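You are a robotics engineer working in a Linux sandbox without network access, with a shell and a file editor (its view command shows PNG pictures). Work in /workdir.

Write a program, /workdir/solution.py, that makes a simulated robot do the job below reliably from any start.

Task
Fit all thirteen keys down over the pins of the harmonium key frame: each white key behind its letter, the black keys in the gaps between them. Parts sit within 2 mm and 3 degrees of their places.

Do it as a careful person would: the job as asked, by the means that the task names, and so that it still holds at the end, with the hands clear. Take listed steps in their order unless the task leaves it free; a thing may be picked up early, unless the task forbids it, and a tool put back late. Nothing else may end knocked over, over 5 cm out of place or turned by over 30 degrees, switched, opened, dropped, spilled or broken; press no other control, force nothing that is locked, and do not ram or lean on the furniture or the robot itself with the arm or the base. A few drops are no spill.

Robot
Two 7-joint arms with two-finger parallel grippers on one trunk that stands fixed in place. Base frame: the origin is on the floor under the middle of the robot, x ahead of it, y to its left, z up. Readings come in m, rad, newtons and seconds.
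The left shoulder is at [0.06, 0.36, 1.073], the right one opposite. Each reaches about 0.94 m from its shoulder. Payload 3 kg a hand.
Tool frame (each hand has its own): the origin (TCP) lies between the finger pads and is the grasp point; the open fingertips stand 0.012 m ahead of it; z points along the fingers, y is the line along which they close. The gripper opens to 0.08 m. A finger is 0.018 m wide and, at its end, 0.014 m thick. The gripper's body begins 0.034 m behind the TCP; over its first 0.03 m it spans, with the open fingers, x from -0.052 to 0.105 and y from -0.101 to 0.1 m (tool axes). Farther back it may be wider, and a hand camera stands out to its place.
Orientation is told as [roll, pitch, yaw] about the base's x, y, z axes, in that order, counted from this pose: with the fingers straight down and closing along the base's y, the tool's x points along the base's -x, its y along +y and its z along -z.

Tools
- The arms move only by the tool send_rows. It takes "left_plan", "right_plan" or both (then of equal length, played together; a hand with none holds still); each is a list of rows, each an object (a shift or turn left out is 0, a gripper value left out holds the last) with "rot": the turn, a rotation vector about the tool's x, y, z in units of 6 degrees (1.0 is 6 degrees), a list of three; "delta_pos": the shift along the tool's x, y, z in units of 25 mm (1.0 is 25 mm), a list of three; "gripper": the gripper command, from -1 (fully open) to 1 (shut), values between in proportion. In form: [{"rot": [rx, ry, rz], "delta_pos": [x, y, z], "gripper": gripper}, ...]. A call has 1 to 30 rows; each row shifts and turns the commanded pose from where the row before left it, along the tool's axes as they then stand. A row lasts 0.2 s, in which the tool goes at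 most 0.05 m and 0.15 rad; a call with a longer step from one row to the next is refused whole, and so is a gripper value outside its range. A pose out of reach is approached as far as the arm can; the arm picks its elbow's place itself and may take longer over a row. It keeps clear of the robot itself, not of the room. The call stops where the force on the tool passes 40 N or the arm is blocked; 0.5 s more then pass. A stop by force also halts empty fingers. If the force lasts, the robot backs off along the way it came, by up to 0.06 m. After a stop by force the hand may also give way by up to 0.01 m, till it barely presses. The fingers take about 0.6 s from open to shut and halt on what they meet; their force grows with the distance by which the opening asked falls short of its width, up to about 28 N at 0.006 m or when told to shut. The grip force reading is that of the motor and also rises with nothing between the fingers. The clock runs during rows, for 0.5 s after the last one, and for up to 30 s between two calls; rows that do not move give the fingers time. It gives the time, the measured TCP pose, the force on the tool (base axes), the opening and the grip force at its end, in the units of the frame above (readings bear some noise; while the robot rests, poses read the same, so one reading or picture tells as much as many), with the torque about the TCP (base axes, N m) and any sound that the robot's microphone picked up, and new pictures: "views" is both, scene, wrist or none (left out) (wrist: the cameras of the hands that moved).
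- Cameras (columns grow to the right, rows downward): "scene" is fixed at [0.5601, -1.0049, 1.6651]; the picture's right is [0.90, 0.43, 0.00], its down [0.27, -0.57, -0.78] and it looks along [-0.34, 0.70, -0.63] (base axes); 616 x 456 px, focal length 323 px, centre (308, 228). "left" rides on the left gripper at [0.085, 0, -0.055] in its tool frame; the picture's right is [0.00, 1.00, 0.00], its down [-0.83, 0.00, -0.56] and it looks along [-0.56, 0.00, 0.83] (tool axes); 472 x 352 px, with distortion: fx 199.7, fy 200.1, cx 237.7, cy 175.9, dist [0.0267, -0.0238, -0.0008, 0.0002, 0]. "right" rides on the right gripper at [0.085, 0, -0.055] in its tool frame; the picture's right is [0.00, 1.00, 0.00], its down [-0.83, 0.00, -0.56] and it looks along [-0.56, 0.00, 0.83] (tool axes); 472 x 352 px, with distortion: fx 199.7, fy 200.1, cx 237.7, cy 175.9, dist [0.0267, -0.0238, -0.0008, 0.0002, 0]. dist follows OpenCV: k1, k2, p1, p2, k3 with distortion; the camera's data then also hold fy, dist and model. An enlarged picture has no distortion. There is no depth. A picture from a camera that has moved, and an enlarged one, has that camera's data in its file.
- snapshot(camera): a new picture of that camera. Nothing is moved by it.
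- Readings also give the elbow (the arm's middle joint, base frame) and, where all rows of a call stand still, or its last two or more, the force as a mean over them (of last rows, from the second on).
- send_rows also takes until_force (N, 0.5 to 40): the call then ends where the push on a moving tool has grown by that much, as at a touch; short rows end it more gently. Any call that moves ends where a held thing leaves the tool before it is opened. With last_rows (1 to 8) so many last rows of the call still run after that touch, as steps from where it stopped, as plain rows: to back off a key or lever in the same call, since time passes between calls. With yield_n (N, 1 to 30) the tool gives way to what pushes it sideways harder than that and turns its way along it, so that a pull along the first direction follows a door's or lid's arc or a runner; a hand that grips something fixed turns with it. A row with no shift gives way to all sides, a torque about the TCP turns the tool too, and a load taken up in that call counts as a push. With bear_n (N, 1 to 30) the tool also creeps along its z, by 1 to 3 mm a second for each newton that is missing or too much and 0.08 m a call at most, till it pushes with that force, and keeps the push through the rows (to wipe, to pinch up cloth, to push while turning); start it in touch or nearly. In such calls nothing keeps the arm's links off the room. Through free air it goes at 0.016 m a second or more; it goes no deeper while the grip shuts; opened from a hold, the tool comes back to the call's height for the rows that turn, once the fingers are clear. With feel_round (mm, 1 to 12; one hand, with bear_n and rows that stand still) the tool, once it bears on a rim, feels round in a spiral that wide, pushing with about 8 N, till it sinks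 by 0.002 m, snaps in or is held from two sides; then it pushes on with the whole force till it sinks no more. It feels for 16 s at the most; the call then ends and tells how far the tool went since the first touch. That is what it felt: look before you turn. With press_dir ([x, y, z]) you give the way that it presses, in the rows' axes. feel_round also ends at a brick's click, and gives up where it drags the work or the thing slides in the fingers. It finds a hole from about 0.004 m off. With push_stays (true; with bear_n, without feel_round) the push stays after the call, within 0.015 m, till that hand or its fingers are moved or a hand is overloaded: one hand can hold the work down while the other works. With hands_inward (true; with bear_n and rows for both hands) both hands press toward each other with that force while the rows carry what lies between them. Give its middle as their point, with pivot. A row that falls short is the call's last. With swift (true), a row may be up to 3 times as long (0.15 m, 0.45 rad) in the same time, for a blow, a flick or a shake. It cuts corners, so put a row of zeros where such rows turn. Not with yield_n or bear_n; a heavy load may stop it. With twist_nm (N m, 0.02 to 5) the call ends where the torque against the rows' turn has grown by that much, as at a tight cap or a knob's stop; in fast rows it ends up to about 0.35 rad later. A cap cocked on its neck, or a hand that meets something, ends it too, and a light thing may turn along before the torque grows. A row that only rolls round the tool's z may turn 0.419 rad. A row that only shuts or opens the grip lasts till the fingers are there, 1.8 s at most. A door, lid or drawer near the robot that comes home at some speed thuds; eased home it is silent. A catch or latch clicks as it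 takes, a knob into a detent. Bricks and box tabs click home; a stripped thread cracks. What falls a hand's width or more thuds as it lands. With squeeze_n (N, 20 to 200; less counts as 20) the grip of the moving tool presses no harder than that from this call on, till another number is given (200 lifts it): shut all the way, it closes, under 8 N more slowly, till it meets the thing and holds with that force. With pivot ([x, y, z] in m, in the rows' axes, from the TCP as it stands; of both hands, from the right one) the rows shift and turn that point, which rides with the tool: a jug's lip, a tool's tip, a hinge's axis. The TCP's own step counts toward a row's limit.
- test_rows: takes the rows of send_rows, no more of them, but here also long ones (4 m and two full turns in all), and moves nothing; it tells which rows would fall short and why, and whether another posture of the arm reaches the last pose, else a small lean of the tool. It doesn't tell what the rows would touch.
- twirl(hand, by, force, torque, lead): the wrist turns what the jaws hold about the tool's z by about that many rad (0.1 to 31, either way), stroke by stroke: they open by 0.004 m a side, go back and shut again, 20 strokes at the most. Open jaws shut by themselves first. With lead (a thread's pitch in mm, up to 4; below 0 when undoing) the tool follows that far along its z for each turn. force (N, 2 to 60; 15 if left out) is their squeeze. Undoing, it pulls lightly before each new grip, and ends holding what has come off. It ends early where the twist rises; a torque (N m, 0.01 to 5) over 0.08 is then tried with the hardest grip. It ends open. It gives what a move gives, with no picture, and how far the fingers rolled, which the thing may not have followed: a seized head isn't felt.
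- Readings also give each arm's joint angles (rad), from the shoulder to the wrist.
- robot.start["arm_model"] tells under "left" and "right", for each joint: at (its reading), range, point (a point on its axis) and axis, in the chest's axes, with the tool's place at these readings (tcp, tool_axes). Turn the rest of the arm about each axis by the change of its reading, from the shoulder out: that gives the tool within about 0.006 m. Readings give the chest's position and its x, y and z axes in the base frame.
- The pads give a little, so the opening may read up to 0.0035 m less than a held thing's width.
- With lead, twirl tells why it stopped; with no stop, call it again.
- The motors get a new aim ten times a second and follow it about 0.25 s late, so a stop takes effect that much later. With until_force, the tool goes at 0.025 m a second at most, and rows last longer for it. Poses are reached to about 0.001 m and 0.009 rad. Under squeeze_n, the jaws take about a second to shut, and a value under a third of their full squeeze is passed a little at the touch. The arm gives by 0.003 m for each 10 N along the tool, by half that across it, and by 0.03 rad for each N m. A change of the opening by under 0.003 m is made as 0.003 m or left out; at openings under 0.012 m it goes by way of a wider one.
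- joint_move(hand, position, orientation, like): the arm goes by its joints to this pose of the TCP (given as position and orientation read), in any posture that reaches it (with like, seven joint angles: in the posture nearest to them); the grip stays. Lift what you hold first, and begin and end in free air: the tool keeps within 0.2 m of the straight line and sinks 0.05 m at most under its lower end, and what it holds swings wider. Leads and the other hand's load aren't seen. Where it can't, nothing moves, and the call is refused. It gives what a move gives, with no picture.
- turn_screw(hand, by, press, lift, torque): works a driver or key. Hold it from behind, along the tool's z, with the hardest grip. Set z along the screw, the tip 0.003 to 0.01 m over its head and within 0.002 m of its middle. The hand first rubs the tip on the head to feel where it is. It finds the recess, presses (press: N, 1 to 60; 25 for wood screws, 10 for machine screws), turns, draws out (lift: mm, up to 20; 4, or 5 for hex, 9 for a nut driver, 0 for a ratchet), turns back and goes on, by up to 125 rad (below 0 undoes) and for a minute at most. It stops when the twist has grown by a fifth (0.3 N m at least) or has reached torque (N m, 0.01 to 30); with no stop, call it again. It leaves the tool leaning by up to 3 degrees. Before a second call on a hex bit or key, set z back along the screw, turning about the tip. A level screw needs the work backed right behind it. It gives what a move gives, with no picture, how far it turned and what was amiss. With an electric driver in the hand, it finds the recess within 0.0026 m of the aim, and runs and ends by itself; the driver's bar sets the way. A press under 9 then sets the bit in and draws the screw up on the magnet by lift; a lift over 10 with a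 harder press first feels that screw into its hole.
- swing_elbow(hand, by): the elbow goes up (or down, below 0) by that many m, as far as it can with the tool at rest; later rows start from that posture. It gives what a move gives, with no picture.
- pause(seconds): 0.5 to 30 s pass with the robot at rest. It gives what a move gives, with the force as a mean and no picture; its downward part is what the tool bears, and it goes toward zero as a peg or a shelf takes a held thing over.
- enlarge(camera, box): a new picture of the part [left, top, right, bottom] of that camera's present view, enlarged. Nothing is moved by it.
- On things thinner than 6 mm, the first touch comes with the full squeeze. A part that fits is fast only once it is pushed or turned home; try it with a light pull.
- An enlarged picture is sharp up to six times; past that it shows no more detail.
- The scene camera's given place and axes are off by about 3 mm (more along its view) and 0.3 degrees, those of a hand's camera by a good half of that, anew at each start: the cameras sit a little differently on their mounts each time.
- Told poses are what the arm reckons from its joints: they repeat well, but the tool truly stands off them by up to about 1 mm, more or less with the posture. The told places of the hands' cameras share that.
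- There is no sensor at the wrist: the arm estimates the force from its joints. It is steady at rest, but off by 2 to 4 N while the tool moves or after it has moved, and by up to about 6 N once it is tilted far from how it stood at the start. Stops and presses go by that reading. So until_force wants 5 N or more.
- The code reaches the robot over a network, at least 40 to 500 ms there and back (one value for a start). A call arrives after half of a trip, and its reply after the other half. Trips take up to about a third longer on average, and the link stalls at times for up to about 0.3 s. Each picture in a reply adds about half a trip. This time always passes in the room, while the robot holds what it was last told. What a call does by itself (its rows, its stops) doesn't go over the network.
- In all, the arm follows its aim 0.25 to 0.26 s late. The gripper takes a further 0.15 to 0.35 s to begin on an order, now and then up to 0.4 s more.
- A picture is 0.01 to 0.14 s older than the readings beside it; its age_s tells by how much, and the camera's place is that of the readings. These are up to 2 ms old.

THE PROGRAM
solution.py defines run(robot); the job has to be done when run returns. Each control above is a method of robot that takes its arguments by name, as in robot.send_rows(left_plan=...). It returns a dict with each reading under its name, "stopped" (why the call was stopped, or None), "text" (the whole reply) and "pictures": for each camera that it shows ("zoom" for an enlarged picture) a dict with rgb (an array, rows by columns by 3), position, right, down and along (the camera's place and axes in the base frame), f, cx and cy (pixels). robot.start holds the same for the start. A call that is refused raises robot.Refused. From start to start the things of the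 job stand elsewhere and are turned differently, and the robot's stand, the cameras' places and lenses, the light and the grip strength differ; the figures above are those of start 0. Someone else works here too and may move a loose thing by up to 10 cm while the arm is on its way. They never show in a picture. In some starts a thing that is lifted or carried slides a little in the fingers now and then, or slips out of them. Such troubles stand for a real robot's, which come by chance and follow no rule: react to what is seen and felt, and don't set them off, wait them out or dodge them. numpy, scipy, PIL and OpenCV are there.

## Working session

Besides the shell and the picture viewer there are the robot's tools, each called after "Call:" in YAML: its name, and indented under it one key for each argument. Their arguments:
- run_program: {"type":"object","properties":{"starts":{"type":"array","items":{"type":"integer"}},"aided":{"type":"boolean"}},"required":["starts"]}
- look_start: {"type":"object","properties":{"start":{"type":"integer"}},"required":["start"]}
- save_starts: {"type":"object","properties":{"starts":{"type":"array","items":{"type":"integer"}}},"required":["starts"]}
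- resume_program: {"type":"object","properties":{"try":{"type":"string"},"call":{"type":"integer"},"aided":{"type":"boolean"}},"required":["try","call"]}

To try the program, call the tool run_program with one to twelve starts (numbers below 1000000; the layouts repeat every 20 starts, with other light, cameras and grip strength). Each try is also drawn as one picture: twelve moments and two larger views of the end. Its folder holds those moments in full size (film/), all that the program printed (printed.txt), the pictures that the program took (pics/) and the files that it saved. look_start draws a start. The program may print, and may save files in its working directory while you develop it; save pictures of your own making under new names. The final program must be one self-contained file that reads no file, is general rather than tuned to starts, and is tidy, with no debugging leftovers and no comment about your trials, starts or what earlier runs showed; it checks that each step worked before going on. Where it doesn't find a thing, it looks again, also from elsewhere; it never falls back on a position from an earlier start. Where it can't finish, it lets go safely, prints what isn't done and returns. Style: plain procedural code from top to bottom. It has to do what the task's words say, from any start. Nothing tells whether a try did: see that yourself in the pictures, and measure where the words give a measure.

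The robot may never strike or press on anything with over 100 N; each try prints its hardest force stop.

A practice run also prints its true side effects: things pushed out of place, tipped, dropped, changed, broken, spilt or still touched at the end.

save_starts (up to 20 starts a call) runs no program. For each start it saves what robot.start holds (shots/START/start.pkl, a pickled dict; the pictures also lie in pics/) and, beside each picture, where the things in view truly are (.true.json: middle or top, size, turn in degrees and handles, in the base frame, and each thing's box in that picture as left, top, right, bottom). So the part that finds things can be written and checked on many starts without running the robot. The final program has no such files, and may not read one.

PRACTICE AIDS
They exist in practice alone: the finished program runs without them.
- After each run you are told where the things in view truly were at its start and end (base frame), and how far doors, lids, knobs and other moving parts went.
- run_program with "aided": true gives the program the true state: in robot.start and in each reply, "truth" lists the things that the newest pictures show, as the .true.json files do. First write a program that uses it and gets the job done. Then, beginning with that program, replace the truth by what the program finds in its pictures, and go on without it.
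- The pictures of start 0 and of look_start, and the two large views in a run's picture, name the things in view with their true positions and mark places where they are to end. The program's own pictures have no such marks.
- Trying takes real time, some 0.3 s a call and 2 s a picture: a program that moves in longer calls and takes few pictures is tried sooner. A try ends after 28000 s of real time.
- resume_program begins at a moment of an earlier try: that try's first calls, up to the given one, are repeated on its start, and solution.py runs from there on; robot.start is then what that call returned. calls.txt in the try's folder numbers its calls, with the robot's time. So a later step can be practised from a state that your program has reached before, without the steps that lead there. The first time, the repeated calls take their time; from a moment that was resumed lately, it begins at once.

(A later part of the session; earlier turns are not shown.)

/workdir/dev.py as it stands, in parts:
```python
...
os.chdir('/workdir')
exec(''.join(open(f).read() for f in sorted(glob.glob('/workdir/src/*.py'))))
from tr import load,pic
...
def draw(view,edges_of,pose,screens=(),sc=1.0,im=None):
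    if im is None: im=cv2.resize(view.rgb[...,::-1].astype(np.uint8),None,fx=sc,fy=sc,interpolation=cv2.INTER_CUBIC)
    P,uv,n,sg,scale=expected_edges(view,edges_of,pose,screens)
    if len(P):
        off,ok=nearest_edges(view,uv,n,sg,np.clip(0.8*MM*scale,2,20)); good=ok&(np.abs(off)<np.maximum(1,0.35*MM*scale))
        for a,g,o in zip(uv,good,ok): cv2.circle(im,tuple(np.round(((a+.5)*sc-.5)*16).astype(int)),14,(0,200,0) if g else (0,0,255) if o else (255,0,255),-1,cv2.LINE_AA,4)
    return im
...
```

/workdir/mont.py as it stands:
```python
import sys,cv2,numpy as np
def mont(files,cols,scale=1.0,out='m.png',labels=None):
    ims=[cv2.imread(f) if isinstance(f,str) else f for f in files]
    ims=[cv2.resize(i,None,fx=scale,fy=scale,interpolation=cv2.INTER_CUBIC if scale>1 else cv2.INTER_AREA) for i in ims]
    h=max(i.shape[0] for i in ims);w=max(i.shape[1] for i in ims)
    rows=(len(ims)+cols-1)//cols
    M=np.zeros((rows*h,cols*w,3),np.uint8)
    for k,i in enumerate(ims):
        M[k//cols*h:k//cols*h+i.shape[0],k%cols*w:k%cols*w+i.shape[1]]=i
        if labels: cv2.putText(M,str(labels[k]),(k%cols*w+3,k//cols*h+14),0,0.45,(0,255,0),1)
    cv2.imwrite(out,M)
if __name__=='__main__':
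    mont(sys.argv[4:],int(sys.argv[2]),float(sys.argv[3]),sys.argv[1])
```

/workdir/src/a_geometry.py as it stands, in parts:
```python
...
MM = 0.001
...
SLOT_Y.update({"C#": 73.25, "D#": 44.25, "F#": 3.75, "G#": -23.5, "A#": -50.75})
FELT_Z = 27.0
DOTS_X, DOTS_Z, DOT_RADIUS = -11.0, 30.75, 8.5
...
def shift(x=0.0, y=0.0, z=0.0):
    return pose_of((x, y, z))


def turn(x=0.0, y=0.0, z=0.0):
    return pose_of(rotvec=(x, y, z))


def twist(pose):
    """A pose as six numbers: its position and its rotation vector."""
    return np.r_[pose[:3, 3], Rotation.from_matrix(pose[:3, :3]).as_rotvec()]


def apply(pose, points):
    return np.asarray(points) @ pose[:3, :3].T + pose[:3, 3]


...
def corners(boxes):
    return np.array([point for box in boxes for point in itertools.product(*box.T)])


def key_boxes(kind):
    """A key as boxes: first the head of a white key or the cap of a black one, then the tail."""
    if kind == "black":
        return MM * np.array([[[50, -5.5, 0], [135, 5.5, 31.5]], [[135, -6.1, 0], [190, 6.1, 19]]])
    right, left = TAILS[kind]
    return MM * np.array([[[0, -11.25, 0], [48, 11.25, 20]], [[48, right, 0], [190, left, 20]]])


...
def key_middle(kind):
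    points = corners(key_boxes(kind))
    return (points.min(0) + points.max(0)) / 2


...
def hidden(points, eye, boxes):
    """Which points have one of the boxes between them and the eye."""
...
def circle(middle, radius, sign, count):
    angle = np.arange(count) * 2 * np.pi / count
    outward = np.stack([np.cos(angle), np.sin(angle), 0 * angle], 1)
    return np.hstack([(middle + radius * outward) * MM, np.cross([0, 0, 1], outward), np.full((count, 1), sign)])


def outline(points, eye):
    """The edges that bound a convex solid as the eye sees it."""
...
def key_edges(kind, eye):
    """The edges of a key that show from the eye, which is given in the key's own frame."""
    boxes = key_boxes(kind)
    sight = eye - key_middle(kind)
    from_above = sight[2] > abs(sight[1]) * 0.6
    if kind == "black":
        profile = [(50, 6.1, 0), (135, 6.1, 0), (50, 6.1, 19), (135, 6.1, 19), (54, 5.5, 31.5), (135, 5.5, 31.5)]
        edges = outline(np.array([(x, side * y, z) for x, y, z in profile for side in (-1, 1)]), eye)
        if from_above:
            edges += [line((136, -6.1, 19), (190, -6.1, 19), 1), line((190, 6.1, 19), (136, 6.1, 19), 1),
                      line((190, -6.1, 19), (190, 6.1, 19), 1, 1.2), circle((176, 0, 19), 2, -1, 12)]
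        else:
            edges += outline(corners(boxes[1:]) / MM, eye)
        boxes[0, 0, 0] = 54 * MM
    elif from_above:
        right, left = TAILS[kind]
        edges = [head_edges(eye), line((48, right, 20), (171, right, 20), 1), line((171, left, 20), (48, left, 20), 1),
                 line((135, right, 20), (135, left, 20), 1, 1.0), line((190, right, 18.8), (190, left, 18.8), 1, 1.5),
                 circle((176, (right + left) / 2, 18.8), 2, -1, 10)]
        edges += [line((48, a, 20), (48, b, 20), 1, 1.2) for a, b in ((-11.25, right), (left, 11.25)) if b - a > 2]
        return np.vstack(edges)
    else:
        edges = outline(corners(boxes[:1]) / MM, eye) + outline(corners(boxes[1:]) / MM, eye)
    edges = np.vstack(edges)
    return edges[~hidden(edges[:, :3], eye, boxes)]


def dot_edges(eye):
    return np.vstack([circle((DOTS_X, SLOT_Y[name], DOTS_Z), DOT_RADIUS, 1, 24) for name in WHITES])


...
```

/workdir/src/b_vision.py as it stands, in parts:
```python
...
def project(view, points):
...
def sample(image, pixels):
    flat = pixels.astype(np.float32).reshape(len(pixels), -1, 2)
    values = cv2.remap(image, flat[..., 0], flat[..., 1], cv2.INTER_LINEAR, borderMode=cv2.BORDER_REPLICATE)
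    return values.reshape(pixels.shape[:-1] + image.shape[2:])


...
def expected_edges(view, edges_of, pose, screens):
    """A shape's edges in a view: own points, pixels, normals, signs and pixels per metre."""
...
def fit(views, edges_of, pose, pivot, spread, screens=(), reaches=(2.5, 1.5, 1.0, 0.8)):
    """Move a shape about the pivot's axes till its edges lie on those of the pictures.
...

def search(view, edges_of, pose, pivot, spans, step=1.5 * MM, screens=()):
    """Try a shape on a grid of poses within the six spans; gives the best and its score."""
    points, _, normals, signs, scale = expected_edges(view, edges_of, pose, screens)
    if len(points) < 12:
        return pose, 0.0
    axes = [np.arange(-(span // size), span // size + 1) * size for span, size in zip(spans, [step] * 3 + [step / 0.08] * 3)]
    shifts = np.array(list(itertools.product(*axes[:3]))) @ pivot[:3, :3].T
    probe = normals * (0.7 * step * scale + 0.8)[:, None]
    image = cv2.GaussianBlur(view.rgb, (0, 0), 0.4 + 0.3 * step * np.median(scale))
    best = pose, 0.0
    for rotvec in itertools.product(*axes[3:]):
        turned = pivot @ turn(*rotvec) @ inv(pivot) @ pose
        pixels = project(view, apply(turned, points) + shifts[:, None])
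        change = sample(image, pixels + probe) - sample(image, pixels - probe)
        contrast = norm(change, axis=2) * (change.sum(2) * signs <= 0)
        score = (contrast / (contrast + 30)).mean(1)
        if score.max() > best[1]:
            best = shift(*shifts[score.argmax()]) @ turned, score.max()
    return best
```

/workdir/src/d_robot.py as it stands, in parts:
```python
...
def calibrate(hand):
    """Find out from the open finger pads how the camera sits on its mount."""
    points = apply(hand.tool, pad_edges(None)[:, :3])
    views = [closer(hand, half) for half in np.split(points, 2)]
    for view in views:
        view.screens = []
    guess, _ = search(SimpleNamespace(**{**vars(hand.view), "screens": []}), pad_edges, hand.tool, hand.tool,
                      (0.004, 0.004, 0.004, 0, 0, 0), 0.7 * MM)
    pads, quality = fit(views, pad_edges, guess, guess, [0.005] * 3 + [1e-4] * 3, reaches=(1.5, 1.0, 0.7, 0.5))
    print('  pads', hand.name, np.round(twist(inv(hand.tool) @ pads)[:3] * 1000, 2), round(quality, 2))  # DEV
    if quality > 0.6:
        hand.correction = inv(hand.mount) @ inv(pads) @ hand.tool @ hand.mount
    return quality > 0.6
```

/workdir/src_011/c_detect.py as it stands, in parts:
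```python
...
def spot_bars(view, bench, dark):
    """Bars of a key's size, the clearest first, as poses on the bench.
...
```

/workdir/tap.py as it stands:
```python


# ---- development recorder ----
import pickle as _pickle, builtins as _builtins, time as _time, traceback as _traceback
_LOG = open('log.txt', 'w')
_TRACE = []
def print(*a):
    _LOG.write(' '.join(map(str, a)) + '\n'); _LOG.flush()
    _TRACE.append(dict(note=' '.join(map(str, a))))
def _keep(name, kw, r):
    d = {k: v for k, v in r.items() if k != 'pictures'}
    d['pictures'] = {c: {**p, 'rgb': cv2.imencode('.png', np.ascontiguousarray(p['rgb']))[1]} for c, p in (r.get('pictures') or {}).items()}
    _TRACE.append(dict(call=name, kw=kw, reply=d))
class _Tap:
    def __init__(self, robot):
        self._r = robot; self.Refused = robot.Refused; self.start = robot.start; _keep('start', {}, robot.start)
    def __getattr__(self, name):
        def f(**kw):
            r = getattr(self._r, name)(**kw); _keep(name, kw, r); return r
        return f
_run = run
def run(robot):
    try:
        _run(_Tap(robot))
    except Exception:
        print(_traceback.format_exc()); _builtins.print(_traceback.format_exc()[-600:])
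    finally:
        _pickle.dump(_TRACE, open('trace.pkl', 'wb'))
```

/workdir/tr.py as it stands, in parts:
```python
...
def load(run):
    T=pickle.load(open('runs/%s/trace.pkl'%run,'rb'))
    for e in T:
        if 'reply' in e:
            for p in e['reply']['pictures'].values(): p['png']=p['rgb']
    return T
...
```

View /workdir/v/a.png

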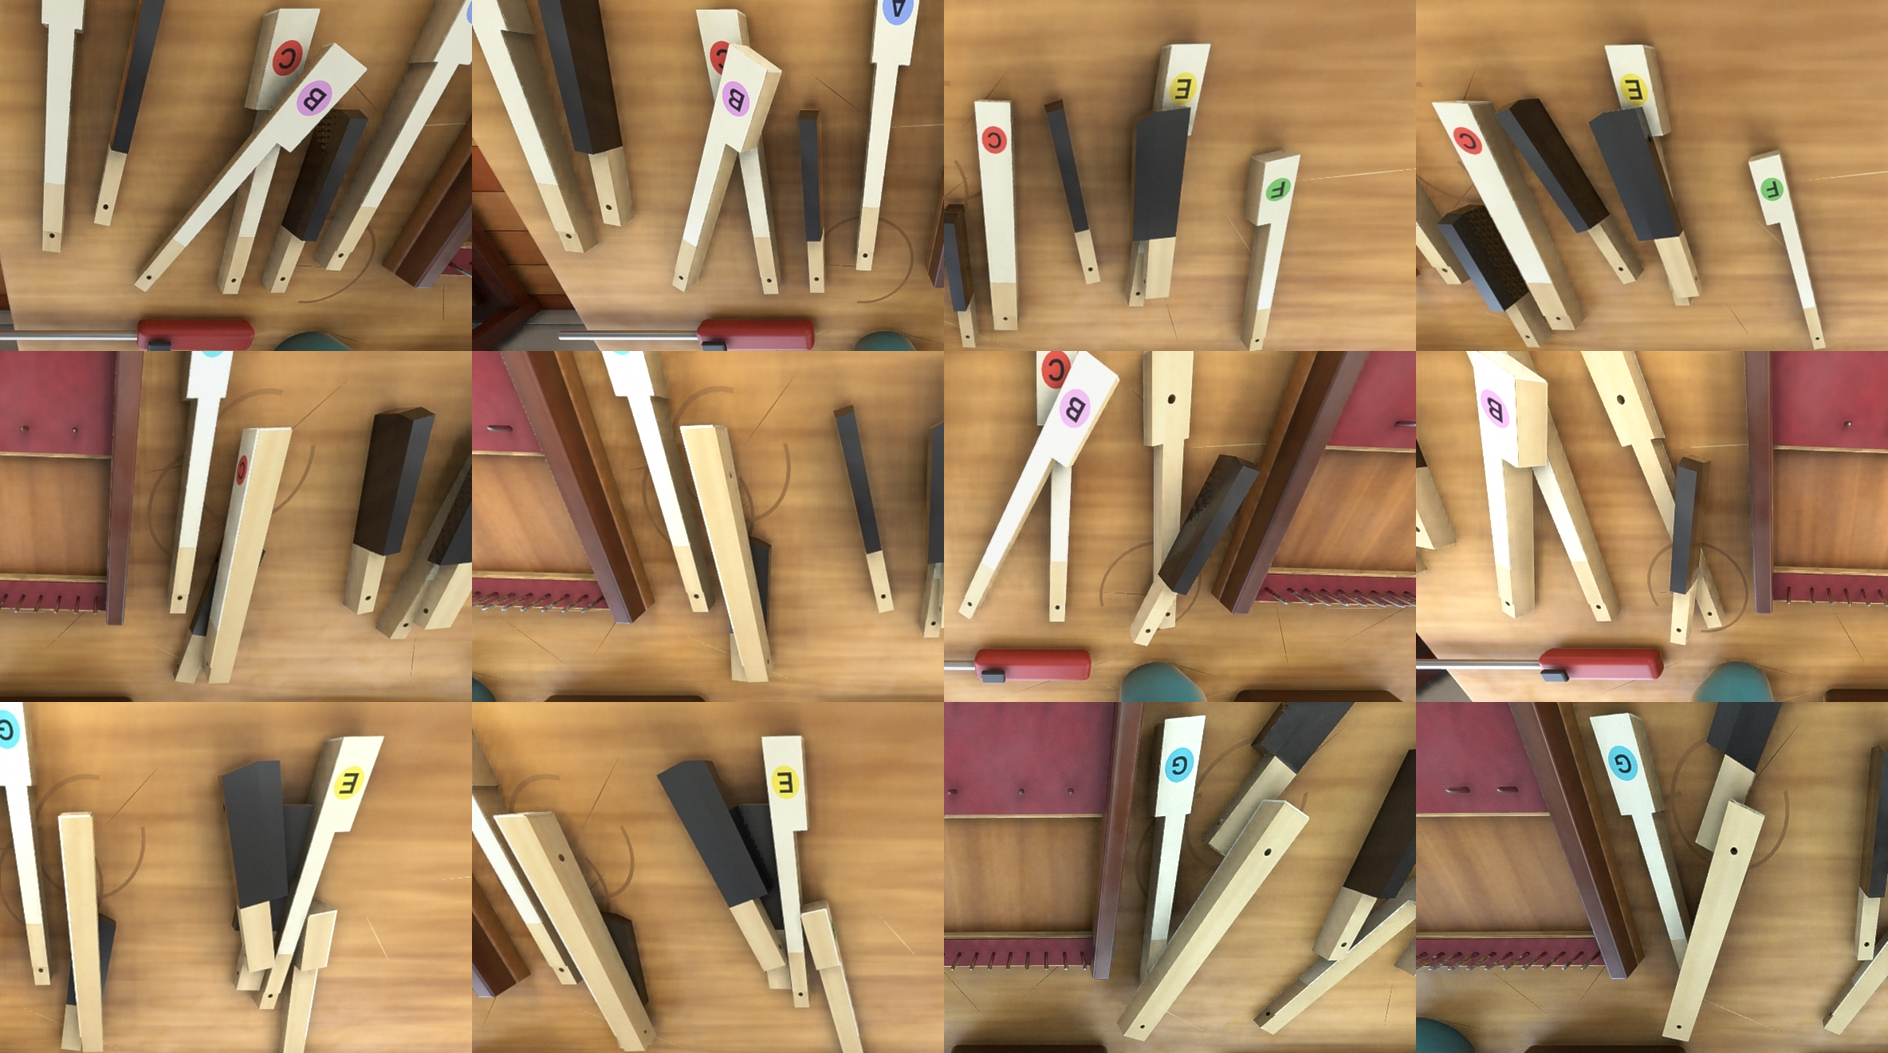

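```bash
cd /workdir && python3 - <<'E'
def sub(f,a,b):
    s=open('/workdir/src/'+f).read(); assert s.count(a)==1,(f,a,s.count(a)); open('/workdir/src/'+f,'w').write(s.replace(a,b))
s=open('src/b_vision.py').read()
s=s[:s.index('def search(')]+'''def best_of(views, edges_of, pose, candidates, step, screens=()):
    """Of many poses near a given one, the one with most contrast along its edges, and its score."""
    score = np.zeros(len(candidates))
    for view in views:
        points, _, normals, signs, scale = expected_edges(view, edges_of, pose, screens)
        if len(points) >= 12:
            probe = normals * (0.7 * step * scale + 0.8)[:, None]
            image = cv2.GaussianBlur(view.rgb, (0, 0), 0.4 + 0.3 * step * np.median(scale))
            pixels = project(view, points @ candidates[:, :3, :3].transpose(0, 2, 1) + candidates[:, None, :3, 3])
            change = sample(image, pixels + probe) - sample(image, pixels - probe)
            contrast = norm(change, axis=2) * (change.sum(2) * signs <= 0)
            score += (contrast / (contrast + 30)).mean(1) / len(views)
    return candidates[score.argmax()] if score.any() else pose, score.max()


def search(views, edges_of, pose, pivot, spans, step=1.5 * MM, screens=()):
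    """Try a shape on a grid of poses within six spans about the pivot's axes; gives the best and its score."""
    axes = [np.arange(-(span // size), span // size + 1) * size for span, size in zip(spans, [step] * 3 + [step / 0.08] * 3)]
    grid = np.array(list(itertools.product(*axes)))
    motions = np.tile(np.eye(4), (len(grid), 1, 1))
    motions[:, :3, :3], motions[:, :3, 3] = Rotation.from_rotvec(grid[:, 3:]).as_matrix(), grid[:, :3]
    return best_of(views, edges_of, pose, pivot @ motions @ inv(pivot) @ pose, step, screens)


'''
open('src/b_vision.py','w').write(s)
import re,glob
for f in glob.glob('src/[c-g]*.py'):
    s=open(f).read()
    s=re.sub(r'search\((hand\.view|view),',r'search([\1],',s)
    s=s.replace('search(SimpleNamespace(**{**vars(hand.view), "screens": []}),','search([SimpleNamespace(**{**vars(hand.view), "screens": []})],')
    open(f,'w').write(s)
sub('a_geometry.py','''def dot_edges(eye):''','''def fallen_edges(kind, eye):
    """The edges of a key that may lie any way up: its outline, and the marks that tell its top from its underside."""
    boxes = key_boxes(kind)
    front, tail = corners(boxes[:1]) / MM, corners(boxes[1:]) / MM
    edges = outline(CAP if kind == "black" else front, eye) + outline(tail, eye)
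    sight = (eye - key_middle(kind)) / norm(eye - key_middle(kind))
    if sight[2] > 0.2:
        edges += [circle((176, tail[:, 1].mean(), 19), 2, -1, 12)]
        edges += [circle((22, 0, 20.1), DOT_RADIUS, -1, 40)] * (kind != "black")
    if sight[2] < -0.2 and kind != "black":
        edges += [circle((26, 0, -0.1), 2.2, 1, 24)]
    if kind == "black":
        boxes[0, 0, 0] = 54 * MM
    edges = np.vstack(edges)
    return edges[~hidden(edges[:, :3], eye, boxes + 0.3 * MM * np.array([[1], [-1]]) * [0, 1, 4])]


def dot_edges(eye):''')
sub('a_geometry.py','''        profile = [(50, 6.1, 0), (135, 6.1, 0), (50, 6.1, 19), (135, 6.1, 19), (54, 5.5, 31.5), (135, 5.5, 31.5)]
        edges = outline(np.array([(x, side * y, z) for x, y, z in profile for side in (-1, 1)]), eye)
''','''        edges = outline(CAP, eye)
''')
sub('a_geometry.py','''FELT_Z = 27.0''','''CAP = np.array([(x, side * y, z) for side in (-1, 1) for x, y, z in
                [(50, 6.1, 0), (135, 6.1, 0), (50, 6.1, 19), (135, 6.1, 19), (54, 5.5, 31.5), (135, 5.5, 31.5)]])
FELT_Z = 27.0''')
E
cat > fall.py <<'E'
def along_sight(eye, pose, rises):
    """The poses of a bar that look the same from the eye, with its two ends raised by pairs of heights."""
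    ends = apply(pose, [(-0.07, 0, 0), (0.07, 0, 0)])
    ends = ends + (eye - ends) / (eye - ends)[:, 2:] * np.asarray(rises)[..., None]
    way = (ends[:, 1] - ends[:, 0]) / norm(ends[:, 1] - ends[:, 0], axis=1)[:, None]
    poses = np.tile(pose, (len(ends), 1, 1))
    poses[:, :3, :3] = Rotation.from_rotvec(np.cross(pose[:3, 0], way)).as_matrix() @ pose[:3, :3]
    poses[:, :3, 3] = ends.mean(1)
    return poses


def fit_fallen(views, view, kind, bar, screens=()):
    """The pose and quality of a key, lying any way up and leaning or not, that a bar in one of the views may be."""
    edges_of, to_key = partial(fallen_edges, kind), shift(*-key_middle(kind))
    rises = list(itertools.product(np.arange(-0.016, 0.045, 0.004), repeat=2))
    guesses = []
    for flip, roll in itertools.product((0, np.pi), np.arange(8) * np.pi / 4):
        axis = bar @ shift(z=0.02) @ turn(z=flip)
        pose, _ = search([view], edges_of, axis @ turn(x=roll) @ to_key, axis, (0.064, 0.009, 0, 0, 0, 0.08), 3 * MM, screens)
        pose, _ = best_of(views, edges_of, pose, along_sight(view.pose[:3, 3], pose @ inv(to_key), rises) @ to_key, 2.5 * MM, screens)
        guesses.append(search(views, edges_of, pose, pose @ inv(to_key), (0.03, 0, 0, 0, 0, 0), 2 * MM, screens))
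    fits = []
    for pose, _ in sorted(guesses, key=lambda guess: -guess[1])[:8]:
        fits.append(fit(views, edges_of, pose, pose @ inv(to_key), (0.01, 0.01, 0.01, 0.3, 0.1, 0.1), screens, (5, 4, 3, 2, 1.5, 1, 0.8)))
    return fits
E
cat > t14.py <<'E'
from dev import *
import pickle,sys,time
exec(open('fall.py').read())
C=pickle.load(open('drops.pkl','rb'))
def one(i):
    c=C[i]; t0=time.time(); tc=np.array(c.truth['centre']); res=[]; nb=0
    for v,z in zip(c.near,c.zoom):
        for bar in spot_bars(v,0.8,c.kind=='black'):
            if norm(bar[:2,3]-tc[:2])<0.06 and abs(apply(inv(bar),tc)[1])<0.03:
                nb+=1; res+=fit_fallen(c.zoom,z,c.kind,bar)
    res.sort(key=lambda r:-r[1])
    if not res: return '%d %s no bar'%(i,c.kind),None
    p,q=res[0]; err=norm(apply(p,key_middle(c.kind))-tc)*1000
    other=[r[1] for r in res if norm(twist(inv(p)@r[0])[3:])>0.3 or norm(apply(r[0],key_middle(c.kind))-apply(p,key_middle(c.kind)))>0.008]
    tilt=np.degrees(np.arccos(np.clip(p[2,2],-1,1))); ok=err<5 and abs(tilt-c.truth['tilt'])<8
    return '%d %s%s v%d b%d q%.2f 2nd%.2f e%.0f t%d/%d %ds'%(i,'' if ok else 'XX ',c.kind,len(c.zoom),nb,q,max(other,default=0),err,tilt,c.truth['tilt'],time.time()-t0),p
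if __name__=='__main__':
    from multiprocessing import Pool
    cv2.setNumThreads(0)
    idx=[int(a) for a in sys.argv[1:]] or range(len(C))
    with Pool(2) as P: R=P.map(one,idx,1)
    print(' | '.join(r[0] for r in R))
    ims=[draw(v,partial(fallen_edges,C[i].kind),r[1]) if r[1] is not None else v.rgb[...,::-1].astype(np.uint8) for i,r in zip(idx,R) if 'XX' in r[0] or r[1] is None or len(sys.argv)>1 for v in (C[i].zoom*2)[1:3]]
    if ims: mont(ims[:12],4,1,'v/a.png')
E
OMP_NUM_THREADS=1 OPENBLAS_NUM_THREADS=1 timeout 560 python3 t14.py
```

```text
0 D v3 b3 q0.94 2nd0.84 e2 t0/0 6s | 1 B v3 b6 q0.86 2nd0.66 e1 t14/15 12s | 2 black v3 b3 q0.87 2nd0.56 e0 t89/90 5s | 3 black v3 b3 q0.87 2nd0.65 e2 t86/90 5s | 4 A v3 b3 q0.84 2nd0.62 e2 t179/180 6s | 5 high C v3 b3 q0.78 2nd0.69 e1 t90/90 6s | 6 black v3 b3 q0.93 2nd0.58 e2 t0/0 5s | 7 F v3 b3 q0.75 2nd0.62 e1 t90/90 6s | 8 black v3 b3 q0.78 2nd0.56 e1 t84/85 5s | 9 G v3 b4 q0.76 2nd0.56 e0 t1/0 8s | 10 black v3 b3 q0.95 2nd0.71 e2 t90/90 5s | 11 E v3 b4 q0.80 2nd0.69 e2 t90/90 8s | 12 black v3 b3 q0.91 2nd0.67 e2 t88/90 5s | 13 black v3 b5 q0.71 2nd0.55 e1 t90/90 8s | 14 high C v3 b6 q0.85 2nd0.75 e2 t171/172 12s | 15 black v3 b3 q0.91 2nd0.68 e2 t88/90 5s | 16 black v3 b4 q0.81 2nd0.59 e2 t90/90 6s | 17 B v3 b3 q0.89 2nd0.60 e1 t0/0 6s | 18 A v3 b3 q0.85 2nd0.75 e1 t90/90 6s | 19 F v3 b3 q0.82 2nd0.57 e2 t89/90 6s | 20 black v3 b3 q0.94 2nd0.70 e2 t7/7 5s | 21 low C v3 b3 q0.82 2nd0.70 e1 t90/90 5s | 22 F v3 b5 q0.73 2nd0.58 e1 t1/0 10s | 23 E v3 b3 q0.69 2nd0.55 e2 t91/90 5s | 24 XX high C v3 b3 q0.56 2nd0.55 e2 t84/0 6s | 25 black v3 b4 q0.67 2nd0.61 e1 t131/132 6s | 26 black v3 b3 q0.73 2nd0.53 e1 t91/90 5s | 27 black v3 b3 q0.96 2nd0.61 e2 t90/90 5s | 28 XX low C v3 b3 q0.73 2nd0.64 e31 t176/90 6s | 29 black v3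 b3 q0.83 2nd0.63 e2 t89/90 5s | 30 G v3 b3 q0.71 2nd0.49 e1 t1/0 6s | 31 A v3 b3 q0.90 2nd0.60 e2 t0/0 6s | 32 high C v3 b3 q0.89 2nd0.79 e1 t174/175 6s | 33 black v3 b3 q0.90 2nd0.56 e1 t90/90 5s | 34 G v3 b3 q0.73 2nd0.62 e3 t90/90 6s | 35 black v2 b2 q0.89 2nd0.65 e1 t155/156 2s | 36 low C v3 b3 q0.83 2nd0.68 e1 t89/90 6s | 37 high C v3 b4 q0.85 2nd0.76 e1 t0/0 8s | 38 low C v3 b3 q0.86 2nd0.51 e1 t0/0 6s | 39 black v3 b3 q0.95 2nd0.72 e1 t137/138 5s | 40 G v3 b3 q0.87 2nd0.57 e1 t178/180 6s | 41 black v3 b2 q0.83 2nd0.62 e1 t93/90 3s | 42 black v3 b3 q0.90 2nd0.66 e1 t0/0 5s | 43 E v3 b3 q0.82 2nd0.65 e1 t179/180 6s | 44 black v3 b3 q0.85 2nd0.63 e0 t89/90 5s | 45 black v3 b3 q0.87 2nd0.58 e1 t90/90 5s | 46 F v3 b3 q0.88 2nd0.64 e1 t89/90 6s
```

```bash
cd /workdir && ls && wc -l src/*.py && cat build.sh && cat src/a_*.py src/b_*.py
```

```text
__pycache__
ba0.py
base.py
build.sh
cal.py
cal2.py
collect.py
dev.py
drops.pkl
drops.py
fall.py
fitlib.py
kin.py
mont.py
pics
proto.py
proto_log.py
runs
shots
showdbg.py
solution.py
src
src_011
start0
stats.py
summ.py
t1.py
t10.py
t11.py
t12.py
t13.py
t14.py
t2.py
t3.py
t4.py
t5.py
t6.py
t7.py
t8.py
t9.py
tap.py
tr.py
v
vis.py
x1.py
x2.py
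x3.py
  233 src/a_geometry.py
  139 src/b_vision.py
  121 src/c_detect.py
  137 src/d_robot.py
  130 src/e_map.py
  314 src/f_handle.py
  105 src/g_main.py
 1179 total
#!/bin/bash
cd /workdir
if [ "$1" = final ]; then cat src/*.py | grep -v '# DEV$' > solution.py; else cat src/*.py tap.py $1 > solution.py; fi
python3 -m py_compile solution.py && wc -l solution.py
"""Fit the thirteen keys of a harmonium over the pins of its key frame.

The hand cameras find the frame and the keys by matching the edges of their known
shapes.  Each key is gripped by its top, measured in the fingers, lined up with the
frame in the same view, lowered onto its pins and checked.  White keys go in first.

Poses are 4 x 4 matrices in the base frame.  The frame and the keys have x from the
front of the white keys to the back, y toward low C and z up from their underside.
"""
import itertools
from collections import Counter
from functools import partial
from types import SimpleNamespace

import cv2
import numpy as np
from numpy.linalg import inv, norm
from scipy.spatial.transform import Rotation

MM = 0.001

# ---------------------------------------------------------------- the parts, in mm

# Sides of each white key's tail; its head is 22.5 wide and 48 long.
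TAILS = {"low C": (-1.75, 11.25), "D": (-7.25, 7.25), "E": (-11.25, 1.75), "F": (-0.75, 11.25),
         "G": (-4.5, 8.25), "A": (-8.25, 4.5), "B": (-11.25, 0.75), "high C": (-11.25, 11.25)}
WHITES = list(TAILS)
# Hue of each letter's dot, in degrees.
HUES = {"low C": 0, "D": 28, "E": 52, "F": 110, "G": 180, "A": 225, "B": 315, "high C": 0}
# The white keys to either side of each black one.
BLACKS = {"C#": ("low C", "D"), "D#": ("D", "E"), "F#": ("F", "G"), "G#": ("G", "A"), "A#": ("A", "B")}
SLOT_Y = {name: 82.25 - 23.5 * i for i, name in enumerate(WHITES)}
SLOT_Y.update({"C#": 73.25, "D#": 44.25, "F#": 3.75, "G#": -23.5, "A#": -50.75})
CAP = np.array([(x, side * y, z) for side in (-1, 1) for x, y, z in
                [(50, 6.1, 0), (135, 6.1, 0), (50, 6.1, 19), (135, 6.1, 19), (54, 5.5, 31.5), (135, 5.5, 31.5)]])
FELT_Z = 27.0
DOTS_X, DOTS_Z, DOT_RADIUS = -11.0, 30.75, 8.5
FRAME_BOXES = MM * np.array([[[-20, -109, 0], [194, 109, 27]], [[-20, -109, 0], [-1, 109, 31]],
                             [[0, 95, 0], [194, 109, 40]], [[0, -109, 0], [194, -95, 40]]])
TIP = 12 * MM


# ---------------------------------------------------------------- poses

def pose_of(position=(0, 0, 0), rotvec=(0, 0, 0)):
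    pose = np.eye(4)
    pose[:3, :3] = Rotation.from_rotvec(rotvec).as_matrix()
    pose[:3, 3] = position
    return pose


def shift(x=0.0, y=0.0, z=0.0):
    return pose_of((x, y, z))


def turn(x=0.0, y=0.0, z=0.0):
    return pose_of(rotvec=(x, y, z))


def twist(pose):
    """A pose as six numbers: its position and its rotation vector."""
    return np.r_[pose[:3, 3], Rotation.from_matrix(pose[:3, :3]).as_rotvec()]


def apply(pose, points):
    return np.asarray(points) @ pose[:3, :3].T + pose[:3, 3]


def heading(pose):
    return np.arctan2(pose[1, 0], pose[0, 0])


def level_at(pose, point):
    """Upright axes at a point of a thing, with x along the thing's heading."""
    return pose_of(apply(pose, point), (0, 0, heading(pose)))


def raised(pose, height):
    return shift(z=height) @ pose


DOWNWARD = turn(y=np.pi)


# ---------------------------------------------------------------- shapes

def corners(boxes):
    return np.array([point for box in boxes for point in itertools.product(*box.T)])


def key_boxes(kind):
    """A key as boxes: first the head of a white key or the cap of a black one, then the tail."""
    if kind == "black":
        return MM * np.array([[[50, -5.5, 0], [135, 5.5, 31.5]], [[135, -6.1, 0], [190, 6.1, 19]]])
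    right, left = TAILS[kind]
    return MM * np.array([[[0, -11.25, 0], [48, 11.25, 20]], [[48, right, 0], [190, left, 20]]])


def kind_for(slot):
    return slot if slot in TAILS else "black"


def key_middle(kind):
    points = corners(key_boxes(kind))
    return (points.min(0) + points.max(0)) / 2


def quarters_rolled(pose):
    """How a key lies: 0 is upright, 2 upside down, 1 and 3 on either side."""
    return int(np.round(np.arctan2(pose[2, 1], pose[2, 2]) / (np.pi / 2))) % 4


def lying(kind, quarters):
    """The pose of a key that rests on the bench, rolled by quarter turns, about its middle."""
    pose = turn(x=quarters * np.pi / 2)
    if kind != "black" and quarters % 2:
        overhang = 11.25 + TAILS[kind][0] if quarters == 1 else 11.25 - TAILS[kind][1]
        pose = turn(y=np.arctan2(overhang, 142)) @ pose
    x, y, _ = apply(pose, key_middle(kind))
    return shift(-x, -y, -apply(pose, corners(key_boxes(kind)))[:, 2].min()) @ pose


def hand_boxes(opening):
    """The fingers and the gripper's body as boxes in the tool frame."""
    w = opening / 2 / MM
    finger = np.array([[[-10, w, -7], [10, w + 14, TIP / MM]], [[-11, w, -15], [11, w + 20, -7]],
                       [[-13, w, -34], [13, w + 26, -15]]])
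    other = finger * [1, -1, 1]
    other[:, :, 1] = other[:, ::-1, 1]
    return MM * np.concatenate([finger, other, [[[-52, -101, -64], [16, 101, -34]]]])


def hidden(points, eye, boxes):
    """Which points have one of the boxes between them and the eye."""
    ray = eye - points
    ray = np.where(np.abs(ray) < 1e-9, 1e-9, ray)
    t = (boxes[None] - points[:, None, None]) / ray[:, None, None]
    enter, leave = t.min(2).max(2), t.max(2).min(2)
    return ((leave > np.maximum(enter, 0) + 0.004) & (enter < 1)).any(1)


# Edges are rows of point, direction and sign.  The sign is 1 where the picture is
# brighter to the left of the direction, -1 where it is darker and 0 where it may be either.

def line(start, end, sign=0, step=3.0):
    start, end = np.array(start, float), np.array(end, float)
    length = norm(end - start)
    count = max(2, int(length / step))
    margin = min(0.8 / length, 0.3)
    along = np.linspace(margin, 1 - margin, count)[:, None]
    return np.hstack([(start + along * (end - start)) * MM,
                      np.tile((end - start) / length, (count, 1)), np.full((count, 1), sign)])


def circle(middle, radius, sign, count):
    angle = np.arange(count) * 2 * np.pi / count
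    outward = np.stack([np.cos(angle), np.sin(angle), 0 * angle], 1)
    return np.hstack([(middle + radius * outward) * MM, np.cross([0, 0, 1], outward), np.full((count, 1), sign)])


def outline(points, eye):
    """The edges that bound a convex solid as the eye sees it."""
    rays = points - eye / MM
    axis = rays.mean(0)
    across = np.linalg.svd(axis[None])[2][1:]
    flat = rays @ across.T / (rays @ axis)[:, None] * norm(axis)
    hull = points[cv2.convexHull(flat.astype(np.float32), returnPoints=False).ravel()]
    return [line(a, b, 0, 3.0 if abs(a[0] - b[0]) > 10 else 1.2) for a, b in zip(hull, np.roll(hull, -1, 0))]


def head_edges(eye):
    """What all white keys have in common, seen from above."""
    return np.vstack([line((0, 11.25, 20), (0, -11.25, 20), 1, 1.5), line((0, -11.25, 20), (48, -11.25, 20), 1),
                      line((48, 11.25, 20), (0, 11.25, 20), 1), circle((22, 0, 20.1), DOT_RADIUS, -1, 28)])


def key_edges(kind, eye):
    """The edges of a key that show from the eye, which is given in the key's own frame."""
    boxes = key_boxes(kind)
    sight = eye - key_middle(kind)
    from_above = sight[2] > abs(sight[1]) * 0.6
    if kind == "black":
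        edges = outline(CAP, eye)
        if from_above:
            edges += [line((136, -6.1, 19), (190, -6.1, 19), 1), line((190, 6.1, 19), (136, 6.1, 19), 1),
                      line((190, -6.1, 19), (190, 6.1, 19), 1, 1.2), circle((176, 0, 19), 2, -1, 12)]
        else:
            edges += outline(corners(boxes[1:]) / MM, eye)
        boxes[0, 0, 0] = 54 * MM
    elif from_above:
        right, left = TAILS[kind]
        edges = [head_edges(eye), line((48, right, 20), (171, right, 20), 1), line((171, left, 20), (48, left, 20), 1),
                 line((135, right, 20), (135, left, 20), 1, 1.0), line((190, right, 18.8), (190, left, 18.8), 1, 1.5),
                 circle((176, (right + left) / 2, 18.8), 2, -1, 10)]
        edges += [line((48, a, 20), (48, b, 20), 1, 1.2) for a, b in ((-11.25, right), (left, 11.25)) if b - a > 2]
        return np.vstack(edges)
    else:
        edges = outline(corners(boxes[:1]) / MM, eye) + outline(corners(boxes[1:]) / MM, eye)
    edges = np.vstack(edges)
    return edges[~hidden(edges[:, :3], eye, boxes)]


def fallen_edges(kind, eye):
    """The edges of a key that may lie any way up: its outline, and the marks that tell its top from its underside."""
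    boxes = key_boxes(kind)
    front, tail = corners(boxes[:1]) / MM, corners(boxes[1:]) / MM
    edges = outline(CAP if kind == "black" else front, eye) + outline(tail, eye)
    sight = (eye - key_middle(kind)) / norm(eye - key_middle(kind))
    if sight[2] > 0.2:
        edges += [circle((176, tail[:, 1].mean(), 19), 2, -1, 12)]
        edges += [circle((22, 0, 20.1), DOT_RADIUS, -1, 40)] * (kind != "black")
    if sight[2] < -0.2 and kind != "black":
        edges += [circle((26, 0, -0.1), 2.2, 1, 24)]
    if kind == "black":
        boxes[0, 0, 0] = 54 * MM
    edges = np.vstack(edges)
    return edges[~hidden(edges[:, :3], eye, boxes + 0.3 * MM * np.array([[1], [-1]]) * [0, 1, 4])]


def dot_edges(eye):
    return np.vstack([circle((DOTS_X, SLOT_Y[name], DOTS_Z), DOT_RADIUS, 1, 24) for name in WHITES])


def pad_edges(eye):
    """The finger pads as the hand's camera sees them when they are fully open."""
    return np.vstack([edge for side in (-1, 1) for edge in (
        line((10.2, side * 48, -7.1), (10.2, side * 48, 6.3), -side, 0.8),
        line((10.2, side * 40, -7.1), (10.2, side * 48, -7.1), -side, 0.6),
        line((10.2, side * 41, 7.3), (10.2, side * 52, 7.3), 0, 1.5),
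        line((9.2, side * 46.7, -7.1), (-6.8, side * 47.3, -7.1), 0, 1.5))])



# ---------------------------------------------------------------- matching shapes to pictures

def camera_pose(picture):
    u, _, v = np.linalg.svd(np.stack([picture["right"], picture["down"], picture["along"]], 1))
    pose = shift(*picture["position"])
    pose[:3, :3] = u @ v
    return pose


def make_view(picture, correction, screens):
    """A picture with its camera; screens are the (pose, boxes) that may hide things in it."""
    return SimpleNamespace(pose=camera_pose(picture) @ correction, rgb=picture["rgb"].astype(np.float32),
                           focal=np.array([picture["f"], picture.get("fy", picture["f"])]),
                           centre=np.array([picture["cx"], picture["cy"]]), dist=picture.get("dist"),
                           screens=screens)


def project(view, points):
    local = apply(inv(view.pose), points)
    depth = np.maximum(local[..., 2], 1e-3)
    x, y = local[..., 0] / depth, local[..., 1] / depth
    if view.dist is not None:
        k1, k2, p1, p2, k3 = view.dist
        r2 = np.minimum(x * x + y * y, 2.6)
        gain = 1 + r2 * (k1 + r2 * (k2 + r2 * k3))
        x, y = (x * gain + 2 * p1 * x * y + p2 * (r2 + 2 * x * x),
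                y * gain + p1 * (r2 + 2 * y * y) + 2 * p2 * x * y)
    return np.stack([x, y], -1) * view.focal + view.centre


def sample(image, pixels):
    flat = pixels.astype(np.float32).reshape(len(pixels), -1, 2)
    values = cv2.remap(image, flat[..., 0], flat[..., 1], cv2.INTER_LINEAR, borderMode=cv2.BORDER_REPLICATE)
    return values.reshape(pixels.shape[:-1] + image.shape[2:])


def in_sight(view, points, screens=()):
    pixels = project(view, points)
    seen = ((pixels > 3) & (pixels < np.array(view.rgb.shape[1::-1]) - 4)).all(1)
    for pose, boxes in [*view.screens, *screens]:
        seen &= ~hidden(apply(inv(pose), points), apply(inv(pose), view.pose[:3, 3]), boxes)
    return seen


def expected_edges(view, edges_of, pose, screens):
    """A shape's edges in a view: own points, pixels, normals, signs and pixels per metre."""
    eye = view.pose[:3, 3]
    edges = edges_of(apply(inv(pose), eye))
    edges = edges[in_sight(view, apply(pose, edges[:, :3]), screens)]
    points = apply(pose, edges[:, :3])
    pixels = project(view, points)
    along = project(view, apply(pose, edges[:, :3] + 1e-4 * edges[:, 3:6])) - pixels
    along /= norm(along, axis=1)[:, None] + 1e-12
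    normals = np.stack([-along[:, 1], along[:, 0]], 1)
    scale = view.focal[0] / ((points - eye) @ view.pose[:3, 2])
    return edges[:, :3], pixels, normals, edges[:, 6], scale


def nearest_edges(view, pixels, normals, signs, reach):
    """How far along each normal the picture has its edge, in pixels, and whether it has one."""
    steps = np.arange(-np.ceil(reach.max()) - 2.5, np.ceil(reach.max()) + 2.6, 0.5)
    aside = np.array([-1.0, 0, 1])[:, None] * (normals[:, ::-1] * [1, -1])[:, None, None]
    profile = sample(view.rgb, pixels[:, None, None] + steps[:, None, None] * normals[:, None, None] + aside).mean(2)
    taps = np.arange(-4, 5) * 0.5
    kernel = taps * np.exp(-taps ** 2 / 1.28)
    slope = np.lib.stride_tricks.sliding_window_view(profile, 9, axis=1) @ (kernel / (kernel @ taps))
    strength = norm(slope, axis=2) * (slope.sum(2) * signs[:, None] <= 0)
    before, here, after, steps = strength[:, :-2], strength[:, 1:-1], strength[:, 2:], steps[5:-5]
    peaks = (here >= before) & (here > after) & (here > 4) & (np.abs(steps) <= reach[:, None])
    score = peaks * np.sqrt(here) * np.exp(-(steps / reach[:, None]) ** 2)
    best = np.arange(len(pixels)), score.argmax(1)
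    bend = np.minimum(before[best] - 2 * here[best] + after[best], -1e-6)
    return steps[best[1]] + 0.25 * (before[best] - after[best]) / bend, peaks.any(1)


def fit(views, edges_of, pose, pivot, spread, screens=(), reaches=(2.5, 1.5, 1.0, 0.8)):
    """Move a shape about the pivot's axes till its edges lie on those of the pictures.

    spread tells how far each of the six ways may plausibly be off, reaches how far to
    look in each round, in mm.  Gives the pose and the share of the edges that match,
    leaving aside those that glare washes out.
    """
    def moved(motion):
        return pivot @ pose_of(motion[:3], motion[3:]) @ inv(pivot) @ pose

    def misses(motion):
        at = moved(motion)
        return np.concatenate([((project(view, apply(at, points)) - pixels) * normals).sum(1) / unit
                               for view, points, pixels, normals, unit in matches])

    motion, stiffness = np.zeros(6), 1 / np.square(spread)
    for reach in reaches:
        matches, expected = [], 0
        for view in views:
            points, pixels, normals, signs, scale = expected_edges(view, edges_of, moved(motion), screens)
            if len(points):
                offsets, found = nearest_edges(view, pixels, normals, signs, np.clip(reach * MM * scale, 2, 20))
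                matches.append((view, points[found], (pixels + normals * offsets[:, None])[found], normals[found],
                                np.maximum(1, 0.35 * MM * scale[found])))
                flanks = pixels[:, None] + np.array([[-0.014], [0], [0.014]]) * (normals * scale[:, None])[:, None]
                in_glare = ~found & (sample(view.rgb, flanks).min((1, 2)) > 195)
                expected += max(len(points) - in_glare.sum(), 0.7 * len(points))
        if sum(len(match[1]) for match in matches) < 12:
            return pose, 0.0
        miss = misses(motion)
        slopes = np.stack([(misses(motion + nudge) - miss) / 1e-5 for nudge in np.eye(6) * 1e-5], 1)
        step = np.zeros(6)
        for tolerance in (3 * reach, 1.5 * reach, reach, 0.7):
            weight = 1 / (1 + ((miss + slopes @ step) / tolerance) ** 2) ** 2
            step = -np.linalg.solve(slopes.T @ (slopes * weight[:, None]) + np.diag(stiffness),
                                    slopes.T @ (weight * miss) + stiffness * motion)
        motion = motion + step
    return moved(motion), float((np.abs(misses(motion)) < 1).sum() / expected)


def best_of(views, edges_of, pose, candidates, step, screens=()):
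    """Of many poses near a given one, the one with most contrast along its edges, and its score."""
    score = np.zeros(len(candidates))
    for view in views:
        points, _, normals, signs, scale = expected_edges(view, edges_of, pose, screens)
        if len(points) >= 12:
            probe = normals * (0.7 * step * scale + 0.8)[:, None]
            image = cv2.GaussianBlur(view.rgb, (0, 0), 0.4 + 0.3 * step * np.median(scale))
            pixels = project(view, points @ candidates[:, :3, :3].transpose(0, 2, 1) + candidates[:, None, :3, 3])
            change = sample(image, pixels + probe) - sample(image, pixels - probe)
            contrast = norm(change, axis=2) * (change.sum(2) * signs <= 0)
            score += (contrast / (contrast + 30)).mean(1) / len(views)
    return candidates[score.argmax()] if score.any() else pose, score.max()


def search(views, edges_of, pose, pivot, spans, step=1.5 * MM, screens=()):
    """Try a shape on a grid of poses within six spans about the pivot's axes; gives the best and its score."""
    axes = [np.arange(-(span // size), span // size + 1) * size for span, size in zip(spans, [step] * 3 + [step / 0.08] * 3)]
    grid = np.array(list(itertools.product(*axes)))
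    motions = np.tile(np.eye(4), (len(grid), 1, 1))
    motions[:, :3, :3], motions[:, :3, 3] = Rotation.from_rotvec(grid[:, 3:]).as_matrix(), grid[:, :3]
    return best_of(views, edges_of, pose, pivot @ motions @ inv(pivot) @ pose, step, screens)
```

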